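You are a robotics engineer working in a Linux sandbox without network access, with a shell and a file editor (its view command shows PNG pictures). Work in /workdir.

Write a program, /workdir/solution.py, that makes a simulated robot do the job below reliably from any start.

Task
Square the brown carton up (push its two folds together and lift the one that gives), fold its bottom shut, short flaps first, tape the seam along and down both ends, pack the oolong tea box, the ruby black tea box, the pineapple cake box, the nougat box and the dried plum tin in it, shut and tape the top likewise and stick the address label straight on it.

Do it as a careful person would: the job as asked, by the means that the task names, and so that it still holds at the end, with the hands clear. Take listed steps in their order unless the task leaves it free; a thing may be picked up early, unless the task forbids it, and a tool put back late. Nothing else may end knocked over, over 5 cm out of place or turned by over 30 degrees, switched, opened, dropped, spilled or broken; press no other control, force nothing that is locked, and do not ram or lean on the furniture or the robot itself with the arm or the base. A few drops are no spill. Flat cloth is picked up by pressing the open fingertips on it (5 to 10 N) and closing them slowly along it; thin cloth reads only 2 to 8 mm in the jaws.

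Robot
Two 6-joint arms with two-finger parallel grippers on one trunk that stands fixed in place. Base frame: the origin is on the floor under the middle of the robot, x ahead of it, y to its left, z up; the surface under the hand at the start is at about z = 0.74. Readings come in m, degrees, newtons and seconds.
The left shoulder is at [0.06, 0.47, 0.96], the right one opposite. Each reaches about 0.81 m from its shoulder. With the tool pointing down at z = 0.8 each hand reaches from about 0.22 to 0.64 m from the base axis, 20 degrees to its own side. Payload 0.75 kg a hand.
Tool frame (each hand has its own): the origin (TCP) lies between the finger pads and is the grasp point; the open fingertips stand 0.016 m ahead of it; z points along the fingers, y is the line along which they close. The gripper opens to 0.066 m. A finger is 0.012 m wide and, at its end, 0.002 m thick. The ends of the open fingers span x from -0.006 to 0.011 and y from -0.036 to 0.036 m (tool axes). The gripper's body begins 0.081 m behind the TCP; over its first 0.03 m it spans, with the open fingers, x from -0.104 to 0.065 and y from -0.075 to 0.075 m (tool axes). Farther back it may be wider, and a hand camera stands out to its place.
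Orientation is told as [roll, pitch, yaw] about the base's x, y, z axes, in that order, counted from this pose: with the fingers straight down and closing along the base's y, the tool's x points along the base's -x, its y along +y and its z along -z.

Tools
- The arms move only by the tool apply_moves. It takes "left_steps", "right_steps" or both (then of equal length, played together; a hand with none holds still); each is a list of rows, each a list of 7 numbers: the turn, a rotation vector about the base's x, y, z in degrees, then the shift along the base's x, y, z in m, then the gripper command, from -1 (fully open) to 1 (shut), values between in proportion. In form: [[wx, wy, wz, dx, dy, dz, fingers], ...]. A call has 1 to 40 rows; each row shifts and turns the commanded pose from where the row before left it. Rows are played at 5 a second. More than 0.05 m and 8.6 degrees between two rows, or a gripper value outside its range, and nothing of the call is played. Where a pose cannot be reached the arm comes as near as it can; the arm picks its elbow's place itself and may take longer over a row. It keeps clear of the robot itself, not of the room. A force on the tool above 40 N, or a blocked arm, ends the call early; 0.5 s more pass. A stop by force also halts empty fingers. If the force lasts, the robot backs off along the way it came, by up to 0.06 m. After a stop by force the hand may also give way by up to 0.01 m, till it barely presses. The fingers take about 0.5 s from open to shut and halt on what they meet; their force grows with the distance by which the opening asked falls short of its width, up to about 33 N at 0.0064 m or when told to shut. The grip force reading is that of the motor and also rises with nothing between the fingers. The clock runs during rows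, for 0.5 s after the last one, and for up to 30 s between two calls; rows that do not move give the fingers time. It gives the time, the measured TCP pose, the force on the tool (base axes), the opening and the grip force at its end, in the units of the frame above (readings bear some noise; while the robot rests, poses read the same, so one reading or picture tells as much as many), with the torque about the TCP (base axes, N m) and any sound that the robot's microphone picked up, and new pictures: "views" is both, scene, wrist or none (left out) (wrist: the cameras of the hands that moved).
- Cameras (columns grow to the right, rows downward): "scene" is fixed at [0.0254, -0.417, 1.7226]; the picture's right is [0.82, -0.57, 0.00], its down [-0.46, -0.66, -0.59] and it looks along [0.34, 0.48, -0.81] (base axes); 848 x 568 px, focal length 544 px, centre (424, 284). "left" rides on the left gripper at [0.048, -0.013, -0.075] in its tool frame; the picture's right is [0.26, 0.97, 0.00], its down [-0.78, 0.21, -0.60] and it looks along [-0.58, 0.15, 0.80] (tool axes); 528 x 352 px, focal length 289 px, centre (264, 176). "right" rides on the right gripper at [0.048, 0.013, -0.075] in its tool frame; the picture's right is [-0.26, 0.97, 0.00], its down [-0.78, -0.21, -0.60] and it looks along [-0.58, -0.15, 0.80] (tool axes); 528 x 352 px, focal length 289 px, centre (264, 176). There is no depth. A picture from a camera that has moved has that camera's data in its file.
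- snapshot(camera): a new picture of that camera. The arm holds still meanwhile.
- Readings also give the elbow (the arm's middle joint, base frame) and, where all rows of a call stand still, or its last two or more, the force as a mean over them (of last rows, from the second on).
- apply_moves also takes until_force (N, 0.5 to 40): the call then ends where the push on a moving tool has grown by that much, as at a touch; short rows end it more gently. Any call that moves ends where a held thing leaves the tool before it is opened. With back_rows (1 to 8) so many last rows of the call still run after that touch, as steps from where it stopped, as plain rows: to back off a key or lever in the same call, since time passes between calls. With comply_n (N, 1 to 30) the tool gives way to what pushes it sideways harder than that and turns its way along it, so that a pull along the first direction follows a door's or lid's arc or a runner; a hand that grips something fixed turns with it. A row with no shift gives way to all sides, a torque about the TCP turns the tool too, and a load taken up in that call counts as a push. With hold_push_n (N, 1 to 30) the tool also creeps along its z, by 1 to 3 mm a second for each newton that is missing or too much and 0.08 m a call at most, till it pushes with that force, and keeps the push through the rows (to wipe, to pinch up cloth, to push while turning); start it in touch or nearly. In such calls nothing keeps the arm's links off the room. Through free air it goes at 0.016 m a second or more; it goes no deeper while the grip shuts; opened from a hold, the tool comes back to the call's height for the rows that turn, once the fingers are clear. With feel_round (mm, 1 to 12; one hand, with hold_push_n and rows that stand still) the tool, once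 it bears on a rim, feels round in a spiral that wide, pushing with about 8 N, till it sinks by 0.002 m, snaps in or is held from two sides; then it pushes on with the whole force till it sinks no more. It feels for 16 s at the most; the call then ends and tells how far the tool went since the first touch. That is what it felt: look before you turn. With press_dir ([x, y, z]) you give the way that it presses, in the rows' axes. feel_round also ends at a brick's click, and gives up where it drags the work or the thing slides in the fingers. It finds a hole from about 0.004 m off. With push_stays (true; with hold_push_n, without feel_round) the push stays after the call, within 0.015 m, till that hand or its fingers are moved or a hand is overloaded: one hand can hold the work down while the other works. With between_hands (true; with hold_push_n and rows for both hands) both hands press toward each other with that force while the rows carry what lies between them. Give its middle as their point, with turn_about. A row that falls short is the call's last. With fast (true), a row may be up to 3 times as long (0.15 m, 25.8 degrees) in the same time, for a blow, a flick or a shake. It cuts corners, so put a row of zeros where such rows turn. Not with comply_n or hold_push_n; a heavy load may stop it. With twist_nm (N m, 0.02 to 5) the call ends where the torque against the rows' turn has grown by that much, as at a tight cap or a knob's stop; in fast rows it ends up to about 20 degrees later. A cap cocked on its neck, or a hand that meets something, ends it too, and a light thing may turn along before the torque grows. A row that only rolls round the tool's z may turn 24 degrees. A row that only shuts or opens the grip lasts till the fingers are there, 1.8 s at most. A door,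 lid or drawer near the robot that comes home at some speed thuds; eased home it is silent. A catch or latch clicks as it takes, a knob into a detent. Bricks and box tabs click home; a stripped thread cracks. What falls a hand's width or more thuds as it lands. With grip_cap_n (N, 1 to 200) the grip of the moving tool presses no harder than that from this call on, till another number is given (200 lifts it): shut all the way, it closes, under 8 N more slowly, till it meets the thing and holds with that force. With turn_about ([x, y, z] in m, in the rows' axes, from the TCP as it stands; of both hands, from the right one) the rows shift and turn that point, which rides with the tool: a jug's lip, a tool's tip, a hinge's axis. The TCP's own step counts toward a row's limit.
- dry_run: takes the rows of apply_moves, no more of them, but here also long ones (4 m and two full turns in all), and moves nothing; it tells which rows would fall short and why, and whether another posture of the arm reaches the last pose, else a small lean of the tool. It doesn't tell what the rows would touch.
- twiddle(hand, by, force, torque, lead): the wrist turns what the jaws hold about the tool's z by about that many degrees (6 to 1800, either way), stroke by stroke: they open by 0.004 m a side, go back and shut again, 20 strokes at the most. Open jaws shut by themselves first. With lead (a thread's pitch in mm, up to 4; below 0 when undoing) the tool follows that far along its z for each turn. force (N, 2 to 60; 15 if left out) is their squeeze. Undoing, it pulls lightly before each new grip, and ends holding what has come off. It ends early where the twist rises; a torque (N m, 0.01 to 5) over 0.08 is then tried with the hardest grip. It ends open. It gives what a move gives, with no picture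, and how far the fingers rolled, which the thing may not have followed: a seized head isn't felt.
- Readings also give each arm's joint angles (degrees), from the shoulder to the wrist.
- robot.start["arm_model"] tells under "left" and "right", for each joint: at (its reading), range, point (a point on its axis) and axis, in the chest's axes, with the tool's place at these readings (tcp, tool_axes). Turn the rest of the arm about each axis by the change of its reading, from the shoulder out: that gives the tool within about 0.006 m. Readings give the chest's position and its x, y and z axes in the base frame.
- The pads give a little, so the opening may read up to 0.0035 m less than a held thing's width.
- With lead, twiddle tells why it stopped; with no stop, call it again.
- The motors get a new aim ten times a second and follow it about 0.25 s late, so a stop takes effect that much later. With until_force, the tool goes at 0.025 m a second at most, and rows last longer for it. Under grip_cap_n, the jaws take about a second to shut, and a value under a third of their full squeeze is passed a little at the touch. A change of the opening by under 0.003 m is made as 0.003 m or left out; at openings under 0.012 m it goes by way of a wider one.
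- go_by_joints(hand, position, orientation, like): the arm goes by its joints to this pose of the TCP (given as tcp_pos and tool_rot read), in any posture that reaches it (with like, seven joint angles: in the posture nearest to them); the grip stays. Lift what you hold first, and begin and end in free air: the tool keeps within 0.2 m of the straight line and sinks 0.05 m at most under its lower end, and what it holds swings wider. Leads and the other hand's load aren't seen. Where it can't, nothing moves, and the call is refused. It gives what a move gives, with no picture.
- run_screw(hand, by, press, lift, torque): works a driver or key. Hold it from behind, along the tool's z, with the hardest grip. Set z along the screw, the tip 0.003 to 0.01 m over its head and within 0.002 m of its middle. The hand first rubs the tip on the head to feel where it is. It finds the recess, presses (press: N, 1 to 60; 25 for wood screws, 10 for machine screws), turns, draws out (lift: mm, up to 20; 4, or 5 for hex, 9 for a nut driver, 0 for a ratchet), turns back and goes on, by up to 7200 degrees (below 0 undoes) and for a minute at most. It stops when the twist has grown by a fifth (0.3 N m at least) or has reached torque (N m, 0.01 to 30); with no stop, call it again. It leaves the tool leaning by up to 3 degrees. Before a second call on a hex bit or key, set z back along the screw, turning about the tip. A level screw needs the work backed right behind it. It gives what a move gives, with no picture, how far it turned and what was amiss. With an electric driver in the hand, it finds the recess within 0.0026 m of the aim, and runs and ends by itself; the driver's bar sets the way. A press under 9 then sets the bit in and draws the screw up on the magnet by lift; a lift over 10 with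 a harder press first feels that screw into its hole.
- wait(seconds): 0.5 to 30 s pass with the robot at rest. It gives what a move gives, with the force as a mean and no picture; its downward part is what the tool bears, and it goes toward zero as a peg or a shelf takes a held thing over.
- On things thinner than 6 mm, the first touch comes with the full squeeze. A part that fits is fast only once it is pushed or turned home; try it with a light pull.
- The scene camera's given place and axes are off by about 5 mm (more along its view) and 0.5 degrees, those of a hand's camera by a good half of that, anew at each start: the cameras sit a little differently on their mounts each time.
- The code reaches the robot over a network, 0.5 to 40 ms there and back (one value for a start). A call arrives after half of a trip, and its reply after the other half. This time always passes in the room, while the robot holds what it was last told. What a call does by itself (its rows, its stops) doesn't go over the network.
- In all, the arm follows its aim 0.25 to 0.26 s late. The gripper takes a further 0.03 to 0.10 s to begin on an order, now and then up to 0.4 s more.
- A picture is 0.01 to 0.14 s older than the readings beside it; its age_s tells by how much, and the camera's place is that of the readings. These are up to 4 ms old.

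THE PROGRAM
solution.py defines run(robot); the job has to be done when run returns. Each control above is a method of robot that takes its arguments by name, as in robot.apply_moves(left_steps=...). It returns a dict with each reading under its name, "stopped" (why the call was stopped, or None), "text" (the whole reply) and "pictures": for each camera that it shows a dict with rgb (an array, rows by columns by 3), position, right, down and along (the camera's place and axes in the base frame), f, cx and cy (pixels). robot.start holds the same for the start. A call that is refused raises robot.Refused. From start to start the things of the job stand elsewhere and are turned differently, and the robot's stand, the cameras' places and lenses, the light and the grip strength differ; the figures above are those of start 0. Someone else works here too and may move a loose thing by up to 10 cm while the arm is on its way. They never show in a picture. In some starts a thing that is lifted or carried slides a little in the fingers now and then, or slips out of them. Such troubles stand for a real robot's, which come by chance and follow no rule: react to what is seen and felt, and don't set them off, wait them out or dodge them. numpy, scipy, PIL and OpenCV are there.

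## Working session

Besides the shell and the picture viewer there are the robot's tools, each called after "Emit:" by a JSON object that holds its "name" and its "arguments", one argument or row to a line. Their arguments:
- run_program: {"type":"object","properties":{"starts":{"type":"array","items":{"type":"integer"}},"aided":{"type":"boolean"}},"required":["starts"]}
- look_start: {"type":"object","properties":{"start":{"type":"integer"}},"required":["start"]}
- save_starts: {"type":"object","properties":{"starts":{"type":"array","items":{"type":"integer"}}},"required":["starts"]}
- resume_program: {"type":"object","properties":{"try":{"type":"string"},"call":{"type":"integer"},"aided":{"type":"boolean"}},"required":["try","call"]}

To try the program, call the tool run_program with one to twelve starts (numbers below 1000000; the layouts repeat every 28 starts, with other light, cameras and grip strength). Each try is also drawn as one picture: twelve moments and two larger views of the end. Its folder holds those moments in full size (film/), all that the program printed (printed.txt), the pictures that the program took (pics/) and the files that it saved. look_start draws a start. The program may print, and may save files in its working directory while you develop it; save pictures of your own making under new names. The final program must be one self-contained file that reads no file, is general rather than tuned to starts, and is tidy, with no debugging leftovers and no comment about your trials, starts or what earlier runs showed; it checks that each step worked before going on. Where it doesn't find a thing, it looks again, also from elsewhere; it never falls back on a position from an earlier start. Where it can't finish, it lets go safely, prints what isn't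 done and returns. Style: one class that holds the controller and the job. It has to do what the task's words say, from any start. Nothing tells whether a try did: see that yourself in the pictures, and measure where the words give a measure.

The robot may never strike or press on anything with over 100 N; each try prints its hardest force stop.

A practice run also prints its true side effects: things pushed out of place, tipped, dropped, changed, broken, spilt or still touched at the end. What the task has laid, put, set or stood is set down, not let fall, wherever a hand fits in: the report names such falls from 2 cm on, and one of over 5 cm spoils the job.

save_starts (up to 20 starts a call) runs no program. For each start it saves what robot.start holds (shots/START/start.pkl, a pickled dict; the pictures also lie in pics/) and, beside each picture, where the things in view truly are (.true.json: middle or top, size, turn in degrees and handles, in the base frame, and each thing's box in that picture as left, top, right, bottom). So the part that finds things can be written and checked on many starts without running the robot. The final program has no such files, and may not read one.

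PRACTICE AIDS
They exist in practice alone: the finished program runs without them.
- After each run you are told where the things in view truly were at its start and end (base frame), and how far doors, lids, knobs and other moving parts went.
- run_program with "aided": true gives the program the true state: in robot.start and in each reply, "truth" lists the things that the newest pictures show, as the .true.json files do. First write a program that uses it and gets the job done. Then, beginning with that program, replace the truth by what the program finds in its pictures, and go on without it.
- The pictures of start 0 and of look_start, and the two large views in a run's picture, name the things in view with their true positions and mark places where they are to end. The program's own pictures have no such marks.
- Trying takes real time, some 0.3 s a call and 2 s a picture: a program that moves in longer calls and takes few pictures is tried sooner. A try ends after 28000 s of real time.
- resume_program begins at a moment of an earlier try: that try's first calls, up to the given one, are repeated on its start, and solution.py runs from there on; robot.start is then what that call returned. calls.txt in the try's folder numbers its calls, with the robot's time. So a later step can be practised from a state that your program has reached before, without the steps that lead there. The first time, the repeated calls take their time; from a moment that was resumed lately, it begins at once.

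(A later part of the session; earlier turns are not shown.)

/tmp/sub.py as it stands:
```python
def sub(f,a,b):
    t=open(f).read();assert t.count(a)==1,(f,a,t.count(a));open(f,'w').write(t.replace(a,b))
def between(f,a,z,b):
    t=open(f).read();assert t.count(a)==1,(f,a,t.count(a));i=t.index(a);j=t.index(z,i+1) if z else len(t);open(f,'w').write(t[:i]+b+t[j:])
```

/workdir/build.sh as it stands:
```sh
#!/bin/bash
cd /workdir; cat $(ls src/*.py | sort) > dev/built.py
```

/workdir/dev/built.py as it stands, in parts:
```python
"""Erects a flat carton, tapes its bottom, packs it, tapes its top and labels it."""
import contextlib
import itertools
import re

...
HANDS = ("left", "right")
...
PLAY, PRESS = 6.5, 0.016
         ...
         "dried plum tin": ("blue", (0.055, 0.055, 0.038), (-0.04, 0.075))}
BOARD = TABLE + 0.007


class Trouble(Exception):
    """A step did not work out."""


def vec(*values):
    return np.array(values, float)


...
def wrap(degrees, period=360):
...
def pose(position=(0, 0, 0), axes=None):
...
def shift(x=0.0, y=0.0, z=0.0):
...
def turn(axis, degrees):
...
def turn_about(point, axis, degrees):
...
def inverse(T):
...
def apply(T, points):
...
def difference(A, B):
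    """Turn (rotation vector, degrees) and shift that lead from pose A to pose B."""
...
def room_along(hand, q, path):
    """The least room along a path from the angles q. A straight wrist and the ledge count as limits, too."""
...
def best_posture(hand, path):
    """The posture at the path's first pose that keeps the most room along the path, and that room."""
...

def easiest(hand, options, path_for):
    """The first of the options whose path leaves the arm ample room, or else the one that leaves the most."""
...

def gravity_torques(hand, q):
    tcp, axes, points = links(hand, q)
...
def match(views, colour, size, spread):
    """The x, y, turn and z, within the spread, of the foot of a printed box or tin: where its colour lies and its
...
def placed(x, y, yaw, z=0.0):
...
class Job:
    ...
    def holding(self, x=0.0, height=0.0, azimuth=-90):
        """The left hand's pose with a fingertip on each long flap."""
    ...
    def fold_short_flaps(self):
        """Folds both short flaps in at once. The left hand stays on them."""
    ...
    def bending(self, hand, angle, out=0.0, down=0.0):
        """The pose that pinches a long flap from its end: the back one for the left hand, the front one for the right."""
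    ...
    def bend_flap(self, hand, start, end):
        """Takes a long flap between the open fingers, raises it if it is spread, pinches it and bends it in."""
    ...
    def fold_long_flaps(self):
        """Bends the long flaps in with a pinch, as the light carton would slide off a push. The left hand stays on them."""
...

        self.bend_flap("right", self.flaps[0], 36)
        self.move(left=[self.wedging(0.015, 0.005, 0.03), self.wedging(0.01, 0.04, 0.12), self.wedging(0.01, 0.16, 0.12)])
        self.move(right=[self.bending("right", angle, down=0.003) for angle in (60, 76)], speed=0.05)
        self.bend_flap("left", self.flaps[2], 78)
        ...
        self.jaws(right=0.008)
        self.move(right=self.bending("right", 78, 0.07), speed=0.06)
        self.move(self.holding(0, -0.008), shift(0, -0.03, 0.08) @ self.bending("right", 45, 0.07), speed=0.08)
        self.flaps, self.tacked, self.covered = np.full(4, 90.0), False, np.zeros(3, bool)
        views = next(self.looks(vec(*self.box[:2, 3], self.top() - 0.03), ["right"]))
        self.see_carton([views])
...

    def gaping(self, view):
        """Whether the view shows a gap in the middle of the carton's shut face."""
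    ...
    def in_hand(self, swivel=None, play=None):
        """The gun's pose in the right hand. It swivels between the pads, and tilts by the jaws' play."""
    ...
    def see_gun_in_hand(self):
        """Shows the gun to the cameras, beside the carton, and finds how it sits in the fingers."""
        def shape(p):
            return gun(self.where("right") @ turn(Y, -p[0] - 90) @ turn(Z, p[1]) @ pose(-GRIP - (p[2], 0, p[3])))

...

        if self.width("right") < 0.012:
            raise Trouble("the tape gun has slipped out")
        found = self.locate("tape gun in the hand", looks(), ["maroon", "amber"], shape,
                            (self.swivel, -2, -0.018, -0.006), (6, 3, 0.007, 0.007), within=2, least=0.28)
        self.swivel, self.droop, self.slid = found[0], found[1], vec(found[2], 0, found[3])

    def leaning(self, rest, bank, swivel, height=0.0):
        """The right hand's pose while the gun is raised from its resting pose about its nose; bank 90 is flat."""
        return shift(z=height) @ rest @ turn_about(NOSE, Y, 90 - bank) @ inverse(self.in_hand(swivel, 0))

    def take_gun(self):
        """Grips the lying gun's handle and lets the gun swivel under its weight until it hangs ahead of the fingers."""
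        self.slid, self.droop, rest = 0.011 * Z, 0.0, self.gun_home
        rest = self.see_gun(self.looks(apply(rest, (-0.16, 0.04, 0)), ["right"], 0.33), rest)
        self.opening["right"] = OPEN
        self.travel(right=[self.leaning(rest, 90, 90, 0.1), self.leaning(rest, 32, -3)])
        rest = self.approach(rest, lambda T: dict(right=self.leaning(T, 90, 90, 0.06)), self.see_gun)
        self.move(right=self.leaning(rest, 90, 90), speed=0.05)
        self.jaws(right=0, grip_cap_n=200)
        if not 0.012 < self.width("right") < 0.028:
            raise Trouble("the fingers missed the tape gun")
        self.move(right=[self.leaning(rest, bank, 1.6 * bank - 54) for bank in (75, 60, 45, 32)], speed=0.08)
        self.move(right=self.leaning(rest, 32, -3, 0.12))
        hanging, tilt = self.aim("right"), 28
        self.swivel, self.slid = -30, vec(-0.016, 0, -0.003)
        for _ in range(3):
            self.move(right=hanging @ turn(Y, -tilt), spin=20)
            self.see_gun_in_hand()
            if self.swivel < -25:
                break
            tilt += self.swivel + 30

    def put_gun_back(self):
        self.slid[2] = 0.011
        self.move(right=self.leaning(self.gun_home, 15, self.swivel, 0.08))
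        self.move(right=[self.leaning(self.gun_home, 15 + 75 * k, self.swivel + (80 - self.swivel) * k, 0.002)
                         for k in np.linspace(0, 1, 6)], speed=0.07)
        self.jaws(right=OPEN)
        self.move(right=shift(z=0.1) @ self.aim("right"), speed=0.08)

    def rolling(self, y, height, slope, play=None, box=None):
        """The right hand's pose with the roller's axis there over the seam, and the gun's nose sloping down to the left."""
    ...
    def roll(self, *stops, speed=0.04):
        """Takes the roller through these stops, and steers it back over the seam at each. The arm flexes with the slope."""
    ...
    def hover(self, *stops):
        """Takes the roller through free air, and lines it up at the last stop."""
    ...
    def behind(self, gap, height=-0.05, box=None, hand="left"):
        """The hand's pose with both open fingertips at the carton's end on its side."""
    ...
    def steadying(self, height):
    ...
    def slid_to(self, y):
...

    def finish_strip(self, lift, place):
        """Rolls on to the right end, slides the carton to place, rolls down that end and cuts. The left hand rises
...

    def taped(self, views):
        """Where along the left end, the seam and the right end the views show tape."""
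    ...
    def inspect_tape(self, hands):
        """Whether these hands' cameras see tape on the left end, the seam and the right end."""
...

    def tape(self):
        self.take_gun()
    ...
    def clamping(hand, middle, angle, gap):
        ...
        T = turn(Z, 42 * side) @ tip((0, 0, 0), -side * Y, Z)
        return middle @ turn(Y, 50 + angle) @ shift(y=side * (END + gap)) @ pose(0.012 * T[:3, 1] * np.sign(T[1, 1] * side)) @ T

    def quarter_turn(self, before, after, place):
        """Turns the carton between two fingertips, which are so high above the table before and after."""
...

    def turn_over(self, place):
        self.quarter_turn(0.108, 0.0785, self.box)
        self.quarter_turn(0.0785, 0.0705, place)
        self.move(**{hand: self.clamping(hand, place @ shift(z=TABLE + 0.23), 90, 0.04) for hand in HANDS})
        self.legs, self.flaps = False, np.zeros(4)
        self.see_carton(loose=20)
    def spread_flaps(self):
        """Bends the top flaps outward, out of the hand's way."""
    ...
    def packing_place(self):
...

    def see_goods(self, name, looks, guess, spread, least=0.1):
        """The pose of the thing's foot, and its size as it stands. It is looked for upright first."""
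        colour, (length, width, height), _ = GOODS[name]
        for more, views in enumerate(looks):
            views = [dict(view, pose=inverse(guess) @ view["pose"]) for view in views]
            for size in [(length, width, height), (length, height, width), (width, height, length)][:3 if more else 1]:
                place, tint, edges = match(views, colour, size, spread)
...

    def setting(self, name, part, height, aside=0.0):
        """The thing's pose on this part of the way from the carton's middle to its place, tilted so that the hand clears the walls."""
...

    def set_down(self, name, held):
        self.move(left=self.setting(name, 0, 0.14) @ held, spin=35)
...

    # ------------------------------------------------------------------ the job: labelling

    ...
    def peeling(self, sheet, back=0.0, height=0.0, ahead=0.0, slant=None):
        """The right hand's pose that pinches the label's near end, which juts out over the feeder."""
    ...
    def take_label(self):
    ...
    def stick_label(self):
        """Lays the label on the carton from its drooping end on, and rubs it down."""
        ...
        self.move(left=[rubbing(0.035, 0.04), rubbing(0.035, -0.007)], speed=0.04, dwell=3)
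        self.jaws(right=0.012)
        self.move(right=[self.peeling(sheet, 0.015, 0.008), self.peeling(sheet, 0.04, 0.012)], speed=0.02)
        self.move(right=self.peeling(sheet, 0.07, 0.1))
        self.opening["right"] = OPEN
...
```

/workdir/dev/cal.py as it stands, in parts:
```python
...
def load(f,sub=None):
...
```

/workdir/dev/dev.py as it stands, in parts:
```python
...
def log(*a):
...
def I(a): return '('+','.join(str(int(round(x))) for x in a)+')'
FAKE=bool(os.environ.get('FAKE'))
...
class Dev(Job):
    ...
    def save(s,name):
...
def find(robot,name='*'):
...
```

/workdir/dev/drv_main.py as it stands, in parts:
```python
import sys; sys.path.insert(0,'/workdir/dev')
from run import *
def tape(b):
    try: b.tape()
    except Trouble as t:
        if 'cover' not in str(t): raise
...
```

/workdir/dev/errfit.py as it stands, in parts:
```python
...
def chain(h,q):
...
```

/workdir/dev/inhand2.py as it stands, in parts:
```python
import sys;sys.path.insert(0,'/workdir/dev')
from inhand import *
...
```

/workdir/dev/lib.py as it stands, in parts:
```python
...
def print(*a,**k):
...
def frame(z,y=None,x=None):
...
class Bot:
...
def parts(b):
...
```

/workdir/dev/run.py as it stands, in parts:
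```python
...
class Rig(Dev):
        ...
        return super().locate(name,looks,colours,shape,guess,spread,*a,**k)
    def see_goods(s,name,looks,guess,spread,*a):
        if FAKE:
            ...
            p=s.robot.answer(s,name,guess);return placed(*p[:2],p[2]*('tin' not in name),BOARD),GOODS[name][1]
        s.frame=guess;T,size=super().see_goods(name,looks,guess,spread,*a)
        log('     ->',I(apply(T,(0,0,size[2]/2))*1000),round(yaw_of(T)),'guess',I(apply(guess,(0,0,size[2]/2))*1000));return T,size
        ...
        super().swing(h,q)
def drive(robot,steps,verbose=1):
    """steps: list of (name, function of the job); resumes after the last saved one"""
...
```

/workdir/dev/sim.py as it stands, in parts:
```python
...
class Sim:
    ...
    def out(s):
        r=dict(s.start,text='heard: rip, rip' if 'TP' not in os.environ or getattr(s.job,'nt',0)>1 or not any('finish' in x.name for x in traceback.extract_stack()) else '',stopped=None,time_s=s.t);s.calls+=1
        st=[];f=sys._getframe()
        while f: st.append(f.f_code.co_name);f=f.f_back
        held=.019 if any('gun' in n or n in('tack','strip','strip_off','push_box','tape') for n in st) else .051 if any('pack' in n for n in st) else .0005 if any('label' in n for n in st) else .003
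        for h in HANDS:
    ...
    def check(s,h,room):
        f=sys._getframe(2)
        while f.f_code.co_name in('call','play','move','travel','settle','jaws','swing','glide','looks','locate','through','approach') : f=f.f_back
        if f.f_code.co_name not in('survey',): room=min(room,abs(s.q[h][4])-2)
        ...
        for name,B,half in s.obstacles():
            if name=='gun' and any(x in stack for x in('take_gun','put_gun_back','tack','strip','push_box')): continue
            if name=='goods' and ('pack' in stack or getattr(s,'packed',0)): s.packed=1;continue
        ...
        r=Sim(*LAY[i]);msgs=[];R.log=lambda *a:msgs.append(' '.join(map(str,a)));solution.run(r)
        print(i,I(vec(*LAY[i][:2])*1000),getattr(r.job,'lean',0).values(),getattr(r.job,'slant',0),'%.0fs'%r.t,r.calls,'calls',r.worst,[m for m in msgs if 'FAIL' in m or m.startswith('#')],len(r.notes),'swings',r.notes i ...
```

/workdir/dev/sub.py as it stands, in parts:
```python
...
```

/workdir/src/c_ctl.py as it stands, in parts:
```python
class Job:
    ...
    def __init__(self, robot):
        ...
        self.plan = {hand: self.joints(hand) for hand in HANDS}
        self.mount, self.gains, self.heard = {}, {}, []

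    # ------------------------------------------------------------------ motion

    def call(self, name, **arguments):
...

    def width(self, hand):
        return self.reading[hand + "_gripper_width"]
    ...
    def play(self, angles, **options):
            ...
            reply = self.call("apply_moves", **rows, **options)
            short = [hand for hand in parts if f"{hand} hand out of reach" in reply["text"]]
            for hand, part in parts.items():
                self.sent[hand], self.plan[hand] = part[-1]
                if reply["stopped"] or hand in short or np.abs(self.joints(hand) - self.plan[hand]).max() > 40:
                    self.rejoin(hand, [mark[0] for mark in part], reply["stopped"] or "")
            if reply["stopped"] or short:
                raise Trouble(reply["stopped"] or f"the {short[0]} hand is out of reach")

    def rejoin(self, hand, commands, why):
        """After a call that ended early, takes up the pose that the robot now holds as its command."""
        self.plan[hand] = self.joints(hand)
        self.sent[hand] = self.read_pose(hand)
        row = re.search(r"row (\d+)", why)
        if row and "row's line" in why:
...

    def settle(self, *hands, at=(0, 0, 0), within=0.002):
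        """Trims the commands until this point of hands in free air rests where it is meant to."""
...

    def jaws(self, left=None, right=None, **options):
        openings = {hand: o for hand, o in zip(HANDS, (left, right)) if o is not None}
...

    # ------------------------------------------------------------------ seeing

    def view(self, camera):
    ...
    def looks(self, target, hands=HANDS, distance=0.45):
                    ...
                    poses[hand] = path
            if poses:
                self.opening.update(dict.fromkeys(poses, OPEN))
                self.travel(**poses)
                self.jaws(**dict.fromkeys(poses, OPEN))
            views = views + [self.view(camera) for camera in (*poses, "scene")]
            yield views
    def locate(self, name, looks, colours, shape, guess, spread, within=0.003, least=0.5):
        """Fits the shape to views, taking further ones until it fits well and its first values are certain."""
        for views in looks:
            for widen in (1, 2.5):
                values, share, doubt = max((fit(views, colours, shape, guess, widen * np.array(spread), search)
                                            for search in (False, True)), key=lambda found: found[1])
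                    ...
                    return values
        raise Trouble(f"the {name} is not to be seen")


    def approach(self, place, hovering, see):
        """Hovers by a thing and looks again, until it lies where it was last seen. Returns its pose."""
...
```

```bash
cd /workdir && cp -r src /tmp/src_095 && cat > /tmp/e.py <<'E'
import sys;sys.path.insert(0,'/workdir/dev')
from sub import *
A,C,D,E,F=['/workdir/src/'+n+'.py' for n in('a_head','c_ctl','d_square','e_fold','f_pack')]
sub(A,'import contextlib\n','import contextlib\nimport functools\n')
sub(A,'''    """A step did not work out."""
''','''    """A step did not work out."""


class Doubt(Trouble):
    """A step's result is not confirmed, but the job can go on without it."""
''')
between(A,'def easiest(','def gravity_torques','''def easiest(hand, options, path_for, q=None):
    """The first of the options whose path leaves the arm ample room, or else the one that leaves the most.
    The arm starts from the angles q, or else in the posture that suits the path."""
    def room(path):
        return best_posture(hand, path)[1] if q is None else room_along(hand, q, path)

    return max(options, key=lambda option: min(room(path_for(option)), 12))


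''')
sub(C,'''        self.mount, self.gains, self.heard = {}, {}, []
''','''        self.mount, self.gains, self.heard = {}, {}, []
        self.load = dict.fromkeys(HANDS)
        self.legs = self.tacked = self.gun_used = False
''')
between(C,'            short = [hand for hand in parts','    def settle','''            for hand, part in parts.items():
                self.sent[hand], self.plan[hand] = part[-1]
                if f"({hand} hand): the held thing left" in (reply["stopped"] or ""):
                    self.load[hand] = None
            astray = [hand for hand in parts if np.abs(self.joints(hand) - self.plan[hand]).max() > 40
                      or f"{hand} hand out of reach" in reply["text"] and np.linalg.norm(self.lag(hand)) > 0.03]
            if reply["stopped"] or astray:
                for hand in parts:
                    self.sent[hand], self.plan[hand] = self.read_pose(hand), self.joints(hand)
                raise Trouble(reply["stopped"] or f"the {astray[0]} hand is out of reach")

''')
sub(C,'''    def width(self, hand):''','''    def lag(self, hand):
        return self.where(hand)[:3, 3] - self.aim(hand)[:3, 3]

    def width(self, hand):''')
sub(C,'''    # ------------------------------------------------------------------ seeing
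''','''    def withdraw(self):
        """Lets go of the carton, lifts the hands with what they carry, and takes up their commands anew."""
        for hand in HANDS:
            with contextlib.suppress(Trouble):
                if not self.load[hand] and self.opening[hand] == 0:
                    self.jaws(**{hand: min(self.width(hand) + 0.012, OPEN)})
        for hand in HANDS:
            T, q = self.aim(hand), self.plan[hand]
            back = T if self.load[hand] or T[2, 2] < -0.8 else T @ shift(z=-0.05)
            rise = max(0.02, (1.12 if self.load[hand] == "tape gun" else 1.02) - back[2, 3])
            ways = [[start, shift(z=part * rise) @ start] for part in (1, 0.7, 0.4) for start in (back, T)]
            with contextlib.suppress(Trouble):
                self.move(**{hand: easiest(hand, ways, list, q)}, speed=0.08)
            with contextlib.suppress(Trouble):
                self.swing(hand, self.plan[hand] - (0, 3 + 130 * max(0, 1 - self.aim(hand)[2, 3]), 0, 0, 0, 0))

    # ------------------------------------------------------------------ seeing
''')
sub(C,'''            if poses:
                self.opening.update(dict.fromkeys(poses, OPEN))
                self.travel(**poses)
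                self.jaws(**dict.fromkeys(poses, OPEN))
''','''            if poses:
                self.opening.update({hand: OPEN for hand in poses if not self.load[hand]})
                self.travel(**poses)
                self.jaws(**{hand: self.opening[hand] for hand in poses})
''')
sub(C,'''        for views in looks:
            for widen in (1, 2.5):
''','''        for more, views in enumerate(looks):
            for widen in (1, 2.5, 5)[:2 + more]:
''')
sub(C,'''is not to be seen")


    def approach''','''is not to be seen")

    def approach''')
open(C,'a').write('\n\n') if not open(C).read().endswith('\n\n') else 0

# folding
sub(E,'''        self.bend_flap("right", self.flaps[0], 36)
''','''        bent = 76 if self.legs else 68
        self.bend_flap("right", self.flaps[0], 36)
''')
sub(E,'for angle in (60, 76)], speed','for angle in (56, bent)], speed')
sub(E,'self.move(right=self.bending("right", 78, 0.07), speed=0.06)','self.move(right=self.bending("right", bent + 2, 0.07), speed=0.06)')
sub(E,'''        self.flaps, self.tacked, self.covered = np.full(4, 90.0), False, np.zeros(3, bool)
''','''        self.flaps, self.covered = np.full(4, 90.0), np.zeros(3, bool)
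''')
# gun
sub(E,'pose(-GRIP - (p[2], 0, p[3])))','pose(-GRIP - p[2:]))')
between(E,'        if self.width("right") < 0.012:\n            raise Trouble("the tape gun has','    def rolling(','''        if self.width("right") < 0.012:
            self.load["right"] = None
            raise Trouble("the tape gun has slipped out")
        found = self.locate("tape gun in the hand", looks(), ["maroon", "amber"], shape,
                            (self.swivel, self.droop, -0.021, 0.002, 0), (6, 1, 0.004, 0.003, 0.006), within=2, least=0.28)
        self.swivel, self.droop, self.slid = found[0], found[1], found[2:]

    def leaning(self, rest, bank, swivel, height=0.0):
        """The right hand's pose while the gun is raised from its resting pose about its nose; bank 90 is flat."""
        return shift(z=height) @ rest @ turn_about(NOSE, Y, 90 - bank) @ inverse(self.in_hand(swivel))

    def take_gun(self):
        """Grips the lying gun's handle and lets the gun swivel under its weight until it hangs ahead of the fingers."""
        self.slid, self.droop, rest = 0.011 * Z, 0.0, self.gun_home
        rest = self.see_gun(self.looks(apply(rest, (-0.16, 0.04, 0)), ["right"], 0.33), rest)
        self.opening["right"] = 0.046
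        self.travel(right=[self.leaning(rest, 90, 90, 0.1), self.leaning(rest, 32, -3)])
        rest = self.approach(rest, lambda T: dict(right=self.leaning(T, 90, 90, 0.06)), self.see_gun)
        self.descend("right", self.leaning(rest, 90, 90), 0.012)
        self.jaws(right=0, grip_cap_n=200)
        if not 0.012 < self.width("right") < 0.028:
            raise Trouble("the fingers missed the tape gun")
        if not self.gun_used:
            self.gun_home, self.gun_used = rest, True
        self.load["right"], self.swivel = "tape gun", -3
        self.move(right=[self.leaning(rest, bank, 1.6 * bank - 54) for bank in (75, 60, 45, 32)], speed=0.08)
        self.move(right=self.leaning(rest, 32, -3, 0.12))
        hanging, tilt = self.aim("right"), 22
        self.swivel, self.droop, self.slid = -26, -0.8, -0.021 * X
        for _ in range(3):
            self.move(right=hanging @ turn(Y, -tilt), spin=20)
            self.see_gun_in_hand()
            if self.swivel < -25:
                break
            tilt, self.swivel = tilt + self.swivel + 29, -29

    def put_gun_back(self):
        self.slid[2] = 0.011
        self.move(right=self.leaning(self.gun_home, 15, self.swivel, 0.08))
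        self.move(right=[self.leaning(self.gun_home, 15 + 75 * k, self.swivel + (80 - self.swivel) * k, 0.002)
                         for k in np.linspace(0, 1, 6)], speed=0.07)
        self.jaws(right=0.04)
        self.load["right"] = None
        self.move(right=shift(z=0.1) @ self.aim("right"), speed=0.08)

''')
between(E,'    def finish_strip(','    def taped(','''    def tape_right_end(self, place, aside):
        """Slides the carton to place between the left hand and the roller, rolls down its right end and cuts."""
        self.opening["left"], self.aside = OPEN, aside - 0.006
        self.travel(left=[self.behind(0.04, 0.04), self.behind(0.025), self.behind(0, box=place)])
        self.move(left=self.behind(0.025))
        self.move(left=self.behind(0), speed=0.04)
        self.roll((-END - 0.02, -0.026, 27, -4), (-SIDING, -0.024, 27, -PLAY), speed=0.02)
        self.box, self.droop = place, -PLAY
        self.move(self.behind(0), self.rolling(-SIDING, -0.024, 27, -PLAY, place @ shift(x=self.steer)), speed=0.05)
        self.roll(*[(-SIDING, height, 27, -PLAY) for height in (-0.002, -0.025, -0.05)], speed=0.02)
        slope = easiest("right", (58, 52, 46), lambda s: [self.rolling(-SIDING, -0.05, s, -PLAY)], self.plan["right"])
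        self.roll((-SIDING - 0.002, -0.05, slope, -PLAY), (-END - 0.03, -0.04, 42, -PLAY))
        self.move([self.behind(0.025), self.behind(0.04, 0.06)],
                  [self.rolling(-END - 0.04, -0.02, 40), self.rolling(-0.21, 0.06, 45)], speed=0.08)

    def tack(self):
        """Tapes from the middle to the right end while the left hand holds the flaps shut. The tape rips as it goes down."""
        for self.aside in (-0.003, -0.012, 0.006, -0.02, 0.014):
            self.hover((0, 0.04, 48))
            self.roll((0.005, DECK, 48, PLAY), (-0.025, DECK, 44, PLAY), (-0.07, DECK + 0.003, 32, PLAY))
            if self.heard.count("rip") > 1:
                self.tacked = True
                self.roll((-END - 0.014, DECK + 0.005, 27, PLAY), (-END - 0.034, -0.024, 27, -3), speed=0.02)
                self.move(left=self.holding(0, 0.04))
                self.tape_right_end(self.box, self.aside)
                return
            self.move(right=[self.rolling(-0.09, 0.035, 36), self.rolling(-0.21, 0.06, 45)], speed=0.06)
            self.see_gun_in_hand()
        raise Trouble("the tape does not take on the seam")

    def push_box(self):
        """Pushes the shut carton to the right, until the gun reaches its left end."""
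        place = easiest("right", [self.slid_to(y) for y in np.arange(-0.04, -0.17, -0.01)], lambda box: [
            self.rolling(END, -0.042, 78, PLAY, box), self.rolling(END + 0.04, 0.05, 45, box=box)])
        if place[1, 3] < self.box[1, 3] - 0.01:
            self.opening["left"] = OPEN
            self.travel(left=[self.behind(0.04, 0.06), self.behind(0.004, box=place)])
            self.move(self.behind(0.025), self.rolling(-0.21, 0.06, 45, box=place))
            self.move(left=[self.behind(0.006), self.behind(0.004, box=place)], speed=0.05)
            self.box = place
            self.move(left=[self.behind(0.025), self.behind(0.04, 0.06)])
            self.see_carton(self.looks(vec(*place[:2, 3], self.top() - 0.03), ["left"]), 6)

    def strip(self, aside, until):
        """Tapes up the left end, unless that is covered, and along the seam until this place."""
        self.see_gun_in_hand()
        self.opening["left"], self.aside = 0.02, aside - 0.002
        self.travel(left=[self.steadying(0.05), self.steadying(0)])
        self.move(left=self.steadying(-0.013), speed=0.03)
        if self.covered[0]:
            self.hover((0, 0.06, 45), (END - 0.006, 0.04, 46))
            self.roll((END - 0.004, DECK, 46, PLAY), (0.08, DECK, 46, PLAY))
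        else:
            self.hover((0, 0.06, 45), (END + 0.04, 0.05, 45), (END + 0.04, 0, 50), (END + 0.038, -0.042, 70))
            self.aside = aside - 0.005
            self.roll((SIDING, -0.042, 78, PLAY), (SIDING, -0.005, 70, PLAY), (SIDING + 0.004, 0.007, 60, PLAY),
                      (END - 0.008, DECK + 0.007, 50, PLAY), (0.08, DECK, 47, PLAY), speed=0.02)
        self.aside, self.droop = aside, -2
        self.roll(*[(y, DECK, 43 + 50 * y, PLAY) for y in np.linspace(0.08, until, 4)[1:]])
        self.move(right=[self.rolling(until - 0.005, 0.04, 42), self.rolling(-0.21, 0.06, 45)], speed=0.08)
        self.move(left=self.steadying(0.05))

''')
between(E,'    def tape(self):',None,'''    def close(self):
        """Folds the flaps shut and tapes them. Takes up where an earlier go left off."""
        if self.tacked:
            self.see_carton(self.looks(apply(self.box, (self.top() - 0.03) * Z), ["left"]), 6)
        else:
            if self.load["right"]:
                self.put_gun_back()
            if self.flaps.max() > 45:
                self.spread_flaps()
            self.fold_short_flaps()
            self.fold_long_flaps()
        if not self.load["right"]:
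            self.take_gun()
        if not self.tacked:
            self.tack()
        for again, aside in enumerate((-0.003, -0.003, -0.01, 0.004)):
            if not self.covered[:2].all():
                self.push_box()
                self.strip(aside, 0.06 if self.covered[1] else -END + 0.006 if again else -0.03)
                self.covered |= self.inspect_tape(["left"])
        self.aside = -0.003
        self.hover((-0.21, 0.06, 45), (-END - 0.04, 0.02, 32), (-END - 0.036, -0.024, 27))
        self.tape_right_end(self.slid_to(self.folding_place()[1, 3]), -0.003)
        self.put_gun_back()
        self.covered = self.inspect_tape(HANDS)
        if not self.covered.all():
            raise Doubt("the tape is not seen to cover the seam and both ends")
''')
sub(C,'''    def jaws(self''','''    def descend(self, hand, T, depth):
        """Lowers the open fingers to T, and makes sure on the way, at this much short of it, that nothing is in their way."""
        self.move(**{hand: T @ shift(z=-depth)}, speed=0.05)
        if self.lag(hand)[2] > 0.008:
            raise Trouble("the fingers came down on something")
        self.move(**{hand: T}, speed=0.05)

    def jaws(self''')

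# turning
sub(F,'turn(Y, 50 + angle)','turn(Y, 46 + 0.91 * angle)')
sub(F,'''    def turn_over(self, place):
        self.quarter_turn(0.108, 0.0785, self.box)''','''    def turn_over(self):
        place = self.packing_place()
        self.quarter_turn(0.108, 0.0785, self.box)''')
sub(F,'self.legs, self.flaps = False, np.zeros(4)','self.legs, self.tacked, self.flaps = False, False, np.zeros(4)')
between(F,'    def see_goods(','    def setting(','''    def see_goods(self, name, looks, guess, spread, least=0.1, sure=0.45):
        """The pose of the thing's foot, and its size as it stands. It is looked for upright first,
        and in further views while its edges agree less than `sure`."""
        colour, (length, width, height), _ = GOODS[name]
        found = []
        for more, views in enumerate(looks):
            views = [dict(view, pose=inverse(guess) @ view["pose"]) for view in views]
            for size in [(length, width, height), (length, height, width), (width, height, length)][:3 if more else 1]:
                place, tint, edges = match(views, colour, size, spread)
                if tint > least and edges > 0.45 and tint + edges > 0.58 + least:
                    found.append((edges, guess @ placed(*place[:2], wrap(place[2], 180) * (size[0] != size[1]), place[3]), size))
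                    if edges > sure:
                        return found[-1][1:]
        if not found:
            raise Trouble(f"the {name} is not to be seen")
        return max(found, key=lambda sighting: sighting[0])[1:]

    def pick(self, name, foot, size):
        """Lifts the thing by its long sides, and notes the hand's pose in the thing's frame."""
        self.held = held = shift(z=size[2] - 0.006) @ turn(Y, -min(17, 7 + 340 * abs(GOODS[name][2][1]))) @ DOWN

        def path(foot):
            return [foot @ held @ shift(z=-0.13), foot @ held, shift(z=CARRY) @ foot @ held, self.setting(name, 0, CARRY) @ held]

        def go_over(foot):
            yaws = (0, -35, 35, -70, 70) if size[0] == size[1] else (0, 180)
            foot = easiest("left", [foot @ turn(Z, yaw) for yaw in yaws], path)
            self.travel(left=path(foot))
            return foot

        def see(looks, guess):
            foot = self.see_goods(name, looks, guess, (0.11, 0.11, 90))[0]
            if np.abs(difference(guess, foot) / (20, 20, 20, 0.03, 0.03, 0.03)).max() < 1:
                return foot
            self.move(left=guess @ held @ shift(z=-0.13))
            return go_over(foot)

        self.opening["left"] = OPEN
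        foot = self.approach(go_over(foot), lambda T: dict(left=T @ held @ shift(0.035, 0, -0.065)), see)
        foot[2, 3] = (foot[2, 3] + BOARD) / 2
        self.move(left=foot @ held @ shift(z=-0.04))
        self.settle("left")
        self.descend("left", foot @ held, 0.01)
        self.jaws(left=0, grip_cap_n=16)
        if abs(self.width("left") - size[1]) > 0.007:
            raise Trouble(f"the fingers missed the {name}")
        self.load["left"], self.taken_at = name, foot @ held
        self.move(left=shift(z=CARRY) @ self.taken_at)

''')
between(F,'    def set_down(','    # ------------------------------------------------------------------ the job: labelling','''    def set_down(self, name):
        self.move(left=self.setting(name, 0, CARRY) @ self.held, spin=35)
        self.move(left=self.setting(name, 0, 0.14) @ self.held)
        self.settle("left")
        view, held = self.view("right"), self.held
        self.see_carton(itertools.chain([[view, self.view("scene")]], self.watching_carton()), 4)
        with contextlib.suppress(Trouble):
            foot = self.see_goods(name, [[view]], self.where("left") @ inverse(held), (0.015, 0.015, 6), 0)[0]
            held = inverse(foot) @ self.where("left")
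        self.move(left=self.setting(name, 0, 0.14) @ held)
        self.move(left=self.setting(name, 0.4, 0.07) @ held, speed=0.08)
        for aside in (0, 0.008, -0.008):
            self.move(left=[self.setting(name, *stop, aside) @ held for stop in ((0.8, 0.046), (1, 0.02), (1, 0))], speed=0.06)
            if self.lag("left")[2] < 0.009:
                break
        kept = self.width("left") > 0.025
        self.jaws(left=self.width("left") + 0.009)
        self.load["left"] = None
        self.move(left=[self.setting(name, *stop) @ held for stop in ((1, 0.02), (0.4, 0.07), (0, CARRY))], speed=0.08)
        if not kept:
            raise Trouble(f"the {name} has slipped out")

    def watching_carton(self):
        return self.looks(apply(self.box, (self.top() - 0.02) * Z), ["right"])

    def pack(self, name):
        self.see_carton(self.watching_carton(), 4)
        if not self.load["left"]:
            self.pick(name, *self.see_goods(name, self.looks(self.stock, ["left"]), pose(self.stock), (0.22, 0.2, 90), sure=0.58))
        self.set_down(name)

''')
sub(A,'BOARD = TABLE + 0.007\n','# The height of the board that they stand on, and how far above that they are carried.\nBOARD, CARRY = TABLE + 0.007, 0.18\n')
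open('/workdir/src/g_work.py','w').write('''
    def label(self):
        if not self.load["right"]:
            self.take_label()
        self.stick_label()

    # ------------------------------------------------------------------ the job as a whole

    def steps(self):
        return {"getting ready": self.get_ready, "opening the carton out": self.open_out, "standing it up": self.stand_up,
                "squaring it up": self.square_up, "closing its bottom": self.close, "turning it over": self.turn_over,
                "spreading its top flaps": self.spread_flaps,
                **{f"packing the {name}": functools.partial(self.pack, name) for name in GOODS},
                "closing its top": self.close, "labelling it": self.label}

    def attempt(self, step):
        """Does the step, and after a trouble again. Returns the trouble that remains, if any."""
        for _ in range(4):
            try:
                return step()
            except Trouble as trouble:
                print("trouble:", trouble)
                last = trouble
                self.withdraw()
        return last

    def let_go(self):
        """Puts down what the hands still carry, and takes them away."""
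        with contextlib.suppress(Trouble):
            if self.load["right"] == "tape gun":
                self.put_gun_back()
        with contextlib.suppress(Trouble):
            if self.load["left"]:
                self.move(left=[shift(z=CARRY) @ self.taken_at, self.taken_at], speed=0.08)
                self.load["left"] = None
        self.withdraw()

    def work(self):
        steps, undone = self.steps(), []
        for number, (name, step) in enumerate(steps.items()):
            trouble = self.attempt(step)
            if trouble:
                undone.append(f"{name} ({trouble})")
                self.let_go()
                if not isinstance(trouble, Doubt):
                    undone += list(steps)[number + 1:]
                    break
        print("Not done: " + "; ".join(undone) if undone else "The job is done.")


def run(robot):
    Job(robot).work()
''')
sub(F,'''        self.jaws(right=0, grip_cap_n=200)
        self.move(right=self.peeling(sheet, 0, 0.06)''','''        self.jaws(right=0, grip_cap_n=200)
        self.load["right"] = "label"
        self.move(right=self.peeling(sheet, 0, 0.06)''')
sub(F,'''        self.jaws(right=0.012)
''','''        self.jaws(right=0.012)
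        self.load["right"] = None
''')
E
python3 /tmp/e.py && tail -c 300 src/c_ctl.py | cat -A | tail -4; head -3 src/d_square.py; tail -3 src/d_square.py | cat -A | tail -2
```

```text
            self.move(**{hand: shift(z=0.03) @ T for hand, T in poses.items()})$
        raise Trouble("the thing does not stay where it is seen")$
$
$
    # ------------------------------------------------------------------ the job: finding the things

    def get_ready(self):
        return placed(max(0.385, self.edge + 0.1), np.clip(0.04, self.lane - 0.07, self.lane + 0.08), 0)$
$
```

```bash
cd /workdir && cat > /tmp/e.py <<'E'
import sys;sys.path.insert(0,'/workdir/dev')
from sub import *
A,C,D,E,F,G=['/workdir/src/'+n+'.py' for n in('a_head','c_ctl','d_square','e_fold','f_pack','g_work')]
t=open(C).read().rstrip('\n')+'\n\n';open(C,'w').write(t)
sub(C,'def withdraw(self):','def withdraw(self, hands=HANDS):')
sub(C,'''        for hand in HANDS:
            with contextlib.suppress(Trouble):
                if not self.load''','''        for hand in hands:
            with contextlib.suppress(Trouble):
                if not self.load''')
sub(C,'''        for hand in HANDS:
            T, q = self.aim''','''        for hand in hands:
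            T, q = self.aim''')
sub(C,'self.legs = self.tacked = self.gun_used = False','self.legs = self.bent = self.tacked = self.gun_used = False')
between(E,'''        if self.tacked:
            self.see_carton(self.looks(apply''','        for again, aside','''        if self.tacked:
            self.see_carton(self.looks(apply(self.box, (self.top() - 0.03) * Z), ["left"]), 6)
        else:
            self.fold()
        self.attempt(self.take_gun, ["right"])
        if not self.tacked:
            self.tack()
''')
sub(E,'''    def gaping(self''','''    def fold(self):
        if self.load["right"]:
            self.put_gun_back()
        if self.bent:
            self.see_carton(loose=40)
            self.spread_flaps()
        self.bent = True
        self.fold_short_flaps()
        self.fold_long_flaps()

    def gaping(self''')
sub(E,'''        self.slid, self.droop, rest = 0.011 * Z''','''        if self.load["right"]:
            self.put_gun_back()
        self.slid, self.droop, rest = 0.011 * Z''')
sub(F,'self.legs, self.tacked, self.flaps = False, False, np.zeros(4)','self.legs = self.bent = self.tacked = False\n        self.flaps = np.zeros(4)')
between(G,'    def attempt(','    def let_go','''    def attempt(self, step, hands=HANDS):
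        """Does the step. After a trouble it withdraws these hands and begins the step again."""
        for last in (False, False, False, True):
            try:
                return step()
            except Trouble as trouble:
                if last:
                    raise
                print("trying again:", trouble)
                self.withdraw(hands)

''')
between(G,'            trouble = self.attempt(step)','        print("Not done','''            try:
                self.attempt(step)
            except Trouble as trouble:
                undone.append(f"{name} ({trouble})")
                self.let_go()
                if not isinstance(trouble, Doubt):
                    undone += list(steps)[number + 1:]
                    break
''')
sub(G,'''        """Puts down what the hands still carry, and takes them away."""
''','''        """Puts down what the hands still carry, and takes them away."""
        self.withdraw()
''')
R='/workdir/dev/run.py'
between(R,'def drive(',None,'''NAMES='ready opened stood square closed turned spread oolong ruby pineapple nougat dried closed2 labelled'.split()
def _fold(s):
    if s.__dict__.pop('skipfold',0): return
    Job.fold(s);s.skipfold=1;s.save('folded' if s.legs else 'folded2');del s.skipfold
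Rig.fold=_fold
def _withdraw(s,hands=HANDS):
    e=sys.exc_info()[1]
    if e: log('#   line',[x.lineno for x in traceback.extract_tb(e.__traceback__) if 'built' in x.filename])
    if not FAKE: s.see(pic=True)
    Job.withdraw(s,hands)
Rig.withdraw=_withdraw
def drive(robot,verbose=1,until=None,hook=None):
    """resumes after the last saved step"""
    b=None;done=-1
    if robot.start['time_s']>1:
        f=find(robot);b=Rig(robot,f);name=f.split('/st_')[1];done=NAMES.index({'folded':'square','folded2':'dried'}.get(name,name))
    b=b or Rig(robot)
    if hook: hook(b)
    for k,(n,f) in enumerate(zip(NAMES,b.steps().values())):
        if k<=done: continue
        b.verbose=verbose.get(n,1) if isinstance(verbose,dict) else verbose
        try: b.attempt(f)
        except Exception as e:
            log('FAILED',n,repr(e)[:300],'line',[x.lineno for x in traceback.extract_tb(e.__traceback__) if 'built' in x.filename]);b.see(pic=True)
            if not isinstance(e,Doubt): return b
            b.let_go()
        if b.truth and not FAKE: b.see()
        b.save(n)
        if n==until: break
    return b
''')
open('/workdir/dev/drv_main.py','w').write('''import sys; sys.path.insert(0,'/workdir/dev')
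from run import *
def run(robot):
    drive(robot,dict(closed=2,closed2=2,labelled=2))
''')
S='/workdir/dev/sim.py'
sub(S,"('take_gun','put_gun_back','tack','strip','push_box')","('take_gun','put_gun_back','tack','strip','push_box','tape_right_end','hover')")
sub(S,"held=.019 if any('gun' in n or n in('tack','strip','strip_off','push_box','tape') for n in st)","held=.019 if any('gun' in n for n in st) or s.job.load['right']=='tape gun'")
sub(S,"""            if name=='gun' and any(""","""            if name=='feeder' and h=='right' and s.job.load['right']=='tape gun':
                pl=getattr(s,'pl',0);Gp=apply(s.T[h]@s.job.in_hand(play=-PLAY),np.c_[np.linspace(0,-.13,14),np.zeros(14),np.zeros(14)])
                Dg=np.linalg.norm(np.maximum(np.abs(apply(inverse(B),Gp))-half-(.02,0,0),0),axis=1).min()-.012
                if Dg<.02 and Dg*1000<s.worst.get(k+'GF',(99,))[0] and 'gun' not in k: s.worst[k+'GF']=(round(Dg*1000),I(Gp[0]*1000))
            if name=='gun' and s.job.load['right']=='tape gun': continue
            if name=='gun' and any(""")
sub(S,"'looks','locate','through','approach')","'looks','locate','through','approach','descend','roll','hover')")
sub(S,"""'heard: rip, rip' if 'TP' not in os.environ or getattr(s.job,'nt',0)>1 or not any('finish' in x.name for x in traceback.extract_stack()) else ''""","'heard: rip, rip'")
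sub(S,"""r.worst,[m""","""' '.join(f'{k}{v}'.replace("'","").replace(' ','') for k,v in r.worst.items()),[m""")
sub(S,",len(r.notes),'swings',r.notes if sys.argv[1:] else '')",",len(r.notes),'swings',r.notes if 'SW' in os.environ else '')")
E
python3 /tmp/e.py && cp dev/drv_main.py solution.py && ./build.sh && (python3 dev/sim.py 16 26 27 15 > /tmp/a.txt & python3 dev/sim.py 4 9 0 1 > /tmp/b.txt; wait; cat /tmp/a.txt /tmp/b.txt | cut -c1-1000)
```

```text
16 (420,205) dict_values([52, 40]) 0 459s 187 calls see_lying_carton:870r(4,(49,36,35,6,101,-49)) open_out:932lgoods(7,rail) open_out:947lgoods(6,rail) quarter_turn:1354rgun(-7,cam) quarter_turn:1355rgun(-7,cam) quarter_turn:1351rgun(6,stalk) ['FAILED oolong TypeError("Rig.see_goods() got an unexpected keyword argument \'sure\'") line [1547, 1468]'] 6 swings 
26 (470,205) dict_values([52, 40]) 0 454s 181 calls open_out:932lgoods(6,rail) open_out:933lgoods(6,rail) open_out:947lgoods(5,rail) quarter_turn:1355rgun(8,cam) ['FAILED oolong TypeError("Rig.see_goods() got an unexpected keyword argument \'sure\'") line [1547, 1468]'] 6 swings 
27 (470,205) dict_values([52, 40]) 0 454s 181 calls open_out:932lgoods(5,rail) open_out:933lgoods(6,rail) open_out:947lgoods(5,rail) quarter_turn:1354rgun(7,cam) quarter_turn:1355rgun(7,cam) ['FAILED oolong TypeError("Rig.see_goods() got an unexpected keyword argument \'sure\'") line [1547, 1468]'] 6 swings 
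15 (420,55) dict_values([28, 40]) 0 448s 180 calls open_out:932lgoods(6,rail) open_out:947lgoods(4,rail) stand_up:988lP(1,(297,-27,849)) take_gun:1166rfeeder(3,finger) put_gun_back:1189rfeeder(6,finger) put_gun_back:1191rfeeder(6,finger) ['FAILED oolong TypeError("Rig.see_goods() got an unexpected keyword argument \'sure\'") line [1547, 1468]'] 4 swings 
4 (470,5) dict_values([44, 40]) 0 446s 180 calls open_out:932lgoods(5,rail) open_out:947lgoods(3,rail) quarter_turn:1354lgoods(6,cam) quarter_turn:1355lgoods(6,cam) ['FAILED oolong TypeError("Rig.see_goods() got an unexpected keyword argument \'sure\'") line [1547, 1468]'] 4 swings 
9 (520,155) dict_values([52, 40]) 0 452s 181 calls open_out:932lgoods(4,rail) open_out:933lgoods(5,rail) open_out:947lgoods(3,rail) see_lying_carton:870r(3,(39,36,34,6,102,-49)) ['FAILED oolong TypeError("Rig.see_goods() got an unexpected keyword argument \'sure\'") line [1547, 1468]'] 6 swings 
0 (470,155) dict_values([28, 40]) 0 449s 180 calls open_out:932lgoods(5,rail) open_out:933lgoods(6,rail) open_out:947lgoods(4,rail) quarter_turn:1354rgun(6,cam) quarter_turn:1355rgun(6,cam) ['FAILED oolong TypeError("Rig.see_goods() got an unexpected keyword argument \'sure\'") line [1547, 1468]'] 4 swings 
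1 (420,102) dict_values([28, 40]) 0 449s 180 calls open_out:947lgoods(5,rail) stand_up:988lP(1,(297,20,849)) ['FAILED oolong TypeError("Rig.see_goods() got an unexpected keyword argument \'sure\'") line [1547, 1468]'] 4 swings 
```

```bash
cd /workdir && sed -i 's/def see_goods(s,name,looks,guess,spread,\*a):/def see_goods(s,name,looks,guess,spread,*a,**k):/; s/super().see_goods(name,looks,guess,spread,\*a)/super().see_goods(name,looks,guess,spread,*a,**k)/' dev/run.py && cat > dev/simall.sh <<'E'
#!/bin/bash
cd /workdir; ./build.sh; L=($@); n=$((${#L[@]}/2))
python3 dev/sim.py ${L[@]:0:$n} > /tmp/a.txt & python3 dev/sim.py ${L[@]:$n} > /tmp/b.txt; wait
cat /tmp/a.txt /tmp/b.txt | sed -E 's/open_out:[0-9]+lgoods\([3-7],rail\) //g; s/dict_values//; s/[a-z_]+:[0-9]+[lr](gun|goods|feeder)\([4-8],cam\) //g' | cut -c1-700
E
chmod +x dev/simall.sh; dev/simall.sh $(seq 0 27)
```

```text
0 (470,155) ([28, 40]) 0 887s 395 calls [] 6 swings 
1 (420,102) ([28, 40]) 0 888s 395 calls stand_up:988lP(1,(297,20,849)) [] 6 swings 
2 (470,155) ([28, 40]) 0 889s 395 calls [] 6 swings 
3 (470,102) ([28, 40]) 0 885s 395 calls take_gun:1166rfeeder(3,finger) put_gun_back:1189rfeeder(-2,finger) put_gun_back:1191rfeeder(0,finger) [] 6 swings 
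4 (470,5) ([44, 40]) 0 883s 395 calls set_down:1452l(2,(-56,66,33,-24,77,36)) set_down:1456l(2,(-56,67,33,-24,75,37)) set_down:1458l(0,(-59,50,31,14,109,-128)) set_down:1441l(0,(-59,50,31,14,109,-128)) [] 6 swings 
5 (470,105) ([28, 40]) 0 884s 395 calls open_out:947lgoods(0,finger) [] 6 swings 
6 (470,5) ([44, 40]) 0 881s 395 calls set_down:1452l(2,(-56,66,33,-24,77,36)) set_down:1456l(2,(-56,67,33,-24,75,37)) set_down:1458l(0,(-59,50,31,14,109,-128)) set_down:1441l(0,(-59,50,31,14,109,-128)) [] 6 swings 
7 (470,105) ([28, 40]) 0 885s 395 calls take_gun:1166rfeeder(8,finger) [] 6 swings 
8 (420,155) ([28, 40]) 16 890s 395 calls stand_up:988lP(1,(297,73,849)) close:1322rGF(16,(362,-241,805)) tape_right_end:1229rGF(19,(362,-237,806)) [] 6 swings 
9 (520,155) ([52, 40]) 0 889s 395 calls see_lying_carton:870r(3,(39,36,34,6,102,-49)) [] 7 swings 
10 (470,105) ([28, 40]) 0 887s 395 calls [] 6 swings 
11 (420,105) ([28, 40]) 0 888s 395 calls stand_up:988lP(1,(297,23,849)) put_gun_back:1189rfeeder(2,finger) put_gun_back:1191rfeeder(5,finger) [] 6 swings 
12 (520,155) ([52, 40]) 0 888s 395 calls see_lying_carton:870r(3,(39,36,34,6,102,-49)) quarter_turn:1354rgun(-1,cam) quarter_turn:1355rgun(-1,cam) [] 7 swings 
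13 (420,155) ([28, 40]) 0 890s 395 calls stand_up:988lP(1,(297,73,849)) quarter_turn:1354rgun(-7,cam) quarter_turn:1355rgun(-7,cam) fold_long_flaps:1096rgun(-1,rail) fold_long_flaps:1104rgun(-1,rail) fold_long_flaps:1105rgun(-2,rail) take_label:1491rgun(-4,rail) take_label:1492rgun(-10,rail) take_label:1494rgun(-5,rail) take_label:1496rgun(-2,rail) [] 6 swings 
14 (470,169) ([28, 40]) 0 888s 395 calls quarter_turn:1354rgun(3,cam) quarter_turn:1355rgun(3,cam) close:1322rGF(18,(362,-241,805)) [] 6 swings 
15 (420,55) ([28, 40]) 0 888s 395 calls stand_up:988lP(1,(297,-27,849)) take_gun:1166rfeeder(3,finger) put_gun_back:1189rfeeder(6,finger) put_gun_back:1191rfeeder(6,finger) [] 6 swings 
16 (420,205) ([52, 40]) 0 901s 401 calls see_lying_carton:870r(4,(49,36,35,6,101,-49)) quarter_turn:1354rgun(-7,cam) quarter_turn:1355rgun(-7,cam) quarter_turn:1351rgun(6,stalk) fold_long_flaps:1096rgun(5,rail) fold_long_flaps:1104rgun(5,rail) fold_long_flaps:1105rgun(5,rail) close:1322rGF(-12,(362,-241,805)) tape_right_end:1229rGF(-10,(362,-237,806)) [] 7 swings 
17 (420,105) ([28, 40]) 0 888s 395 calls open_out:933lgoods(8,rail) stand_up:988lP(1,(297,23,849)) [] 6 swings 
18 (420,55) ([28, 40]) 32 887s 395 calls stand_up:988lP(1,(297,-27,849)) stick_label:1515rP(-4,(281,-24,870)) [] 6 swings 
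19 (470,105) ([28, 40]) 0 887s 395 calls [] 6 swings 
20 (420,155) ([28, 40]) 0 888s 395 calls open_out:947lgoods(-1,finger) stand_up:988lP(1,(297,73,849)) quarter_turn:1354rgun(-7,cam) quarter_turn:1355rgun(-7,cam) fold_long_flaps:1096rgun(-1,rail) fold_long_flaps:1104rgun(-1,rail) fold_long_flaps:1105rgun(-2,rail) take_label:1491rgun(4,rail) take_label:1492rgun(4,rail) [] 6 swings 
21 (520,155) ([52, 40]) 0 887s 395 calls see_lying_carton:870r(3,(39,36,34,6,102,-49)) quarter_turn:1354rgun(-2,cam) quarter_turn:1355rgun(-2,cam) [] 7 swings 
22 (470,155) ([28, 40]) 0 889s 395 calls [] 6 swings 
23 (420,205) ([52, 40]) 8 900s 401 calls see_lying_carton:870r(4,(49,36,35,6,101,-49)) open_out:929rgun(4,finger) open_out:930rgun(0,finger) open_out:932rgun(1,finger) quarter_turn:1354rgun(-7,cam) quarter_turn:1355rgun(-7,cam) quarter_turn:1351rgun(0,finger) quarter_turn:1353rgun(1,finger) fold_long_flaps:1096rgun(-3,rail) fold_long_flaps:1104rgun(-3,rail) fold_long_flaps:1105rgun(-3,rail) close:1322rGF(-4,(362,-241,805)) tape_right_end:1229rGF(-1,(362,-237,806)) stick_label:1519rgun(0,finger) stick_label:1522rgun(0,finger) [] 7 swings 
24 (420,155) ([28, 40]) 32 890s 395 calls stand_up:988lP(1,(297,73,849)) close:1322rGF(15,(362,-241,805)) tape_right_end:1229rGF(17,(362,-237,806)) stick_label:1515rP(-4,(281,-24,870)) [] 6 swings 
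25 (420,55) ([28, 40]) 8 885s 395 calls stand_up:988lP(1,(297,-27,849)) quarter_turn:1351lgoods(4,stalk) quarter_turn:1353lgoods(8,stalk) [] 6 swings 
26 (470,205) ([52, 40]) 0 891s 395 calls [] 7 swings 
27 (470,205) ([52, 40]) 0 893s 395 calls take_label:1491rgun(-2,rail) take_label:1492rgun(-14,rail) take_label:1494rgun(-14,rail) take_label:1496rgun(-9,rail) [] 7 swings 
```

```bash
cd /workdir && cat > /tmp/t2.py <<'E'
import sys;sys.path.insert(0,'/workdir/dev')
from sim import *
j=Job.__new__(Job);j.swivel=-29;j.droop=-2;j.slid=vec(-.021,.002,0)
for legs in(0,1):
  j.legs=legs
  for sw in(-25,-29,-34):
    j.swivel=sw
    print(legs,sw,[[round(best_posture('right',[j.rolling(END,-.042,sl,PLAY,placed(x,y,0)),j.rolling(END+.04,.05,45,box=placed(x,y,0))])[1]) for y in(-.04,-.06,-.08,-.1,-.12,-.14)] for x,sl in((.37,78),(.37,70),(.41,78))])
for n in range(28):
    d=LAY[n][3]
    if 'address label' not in d or 'red tape gun' not in d: print(n,'?');continue
    sheet=placed(*(d['address label']+(0,0,90)),.815);s=Sim(*LAY[n]);o=[]
    for sl in(-16,-8,0,8,16,24,32):
        path=[j.peeling(sheet,*st,0,sl) for st in((.035,.08),(.035,0),(0,0),(0,.1))];q,room=best_posture('right',path);D=1
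        for T in path:
            p,r,_=cloud(caps('right',T,q,.03)[:4])
            D=min(D,*[(np.linalg.norm(np.maximum(np.abs(apply(inverse(B),p))-half,0),axis=1)-r).min() for nm,B,half in s.obstacles() if nm=='gun'])
        o.append(f'{room:.0f}/{D*1000:.0f}')
    print(n,I(d['address label']*(1000,1000,1)),I(d['red tape gun']*(1000,1000,1)),*o)
E
python3 /tmp/t2.py
```

```text
0 -25 [[-22, -5, 11, 25, 25, 26], [25, 24, 24, 25, 25, 26], [-37, -21, -6, 10, 25, 28]]
0 -29 [[-15, 1, 18, 21, 21, 21], [22, 21, 21, 21, 21, 21], [-30, -14, 2, 18, 23, 23]]
0 -34 [[-7, 10, 18, 17, 17, 17], [20, 19, 18, 17, 17, 17], [-21, -5, 11, 18, 18, 18]]
1 -25 [[-57, -42, -27, -12, 3, 17], [-7, 7, 22, 36, 39, 39], [-72, -57, -42, -28, -13, 0]]
1 -29 [[-50, -35, -19, -4, 11, 25], [0, 14, 29, 35, 35, 35], [-64, -49, -34, -19, -5, 9]]
1 -34 [[-41, -26, -10, 5, 20, 31], [8, 23, 32, 31, 31, 31], [-55, -39, -24, -9, 6, 20]]
0 (419,-387,-91) (492,-218,3) 17/62 24/56 34/48 34/34 32/21 29/7 24/-7
1 ?
2 ?
3 ?
4 ?
5 ?
6 ?
7 ?
8 ?
9 ?
10 ?
11 ?
12 (534,-393,-83) (510,-213,7) 35/57 35/40 33/24 31/11 28/1 25/-6 22/-10
13 (434,-383,-99) (420,-210,10) 30/-0 34/-4 33/-5 31/-11 28/-14 24/-17 18/-19
14 (404,-387,-94) (489,-231,4) 14/63 22/57 31/45 34/33 31/21 28/9 22/-5
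15 ?
16 (361,-330,-103) (423,-159,2) 7/36 15/22 26/9 25/-4 20/-14 15/-17 9/-19
17 ?
18 ?
19 ?
20 (437,-378,-85) (420,-210,10) 19/36 26/19 35/4 34/-4 32/-5 30/-7 27/-11
21 (484,-391,-84) (506,-223,2) 29/59 36/52 35/39 33/22 31/6 28/-7 25/-10
22 (453,-374,-96) (492,-197,2) 35/47 34/33 32/20 30/7 27/-4 24/-7 19/-10
23 (392,-346,-75) (410,-152,6) 3/68 8/62 10/56 14/50 19/42 26/24 30/8
24 ?
25 ?
26 (454,-320,-90) (497,-153,3) 29/55 33/41 31/28 29/14 26/2 22/-7 18/-12
27 (480,-325,-99) (494,-161,9) 31/2 29/-8 27/-14 24/-15 20/-16 15/-17 10/-19
```

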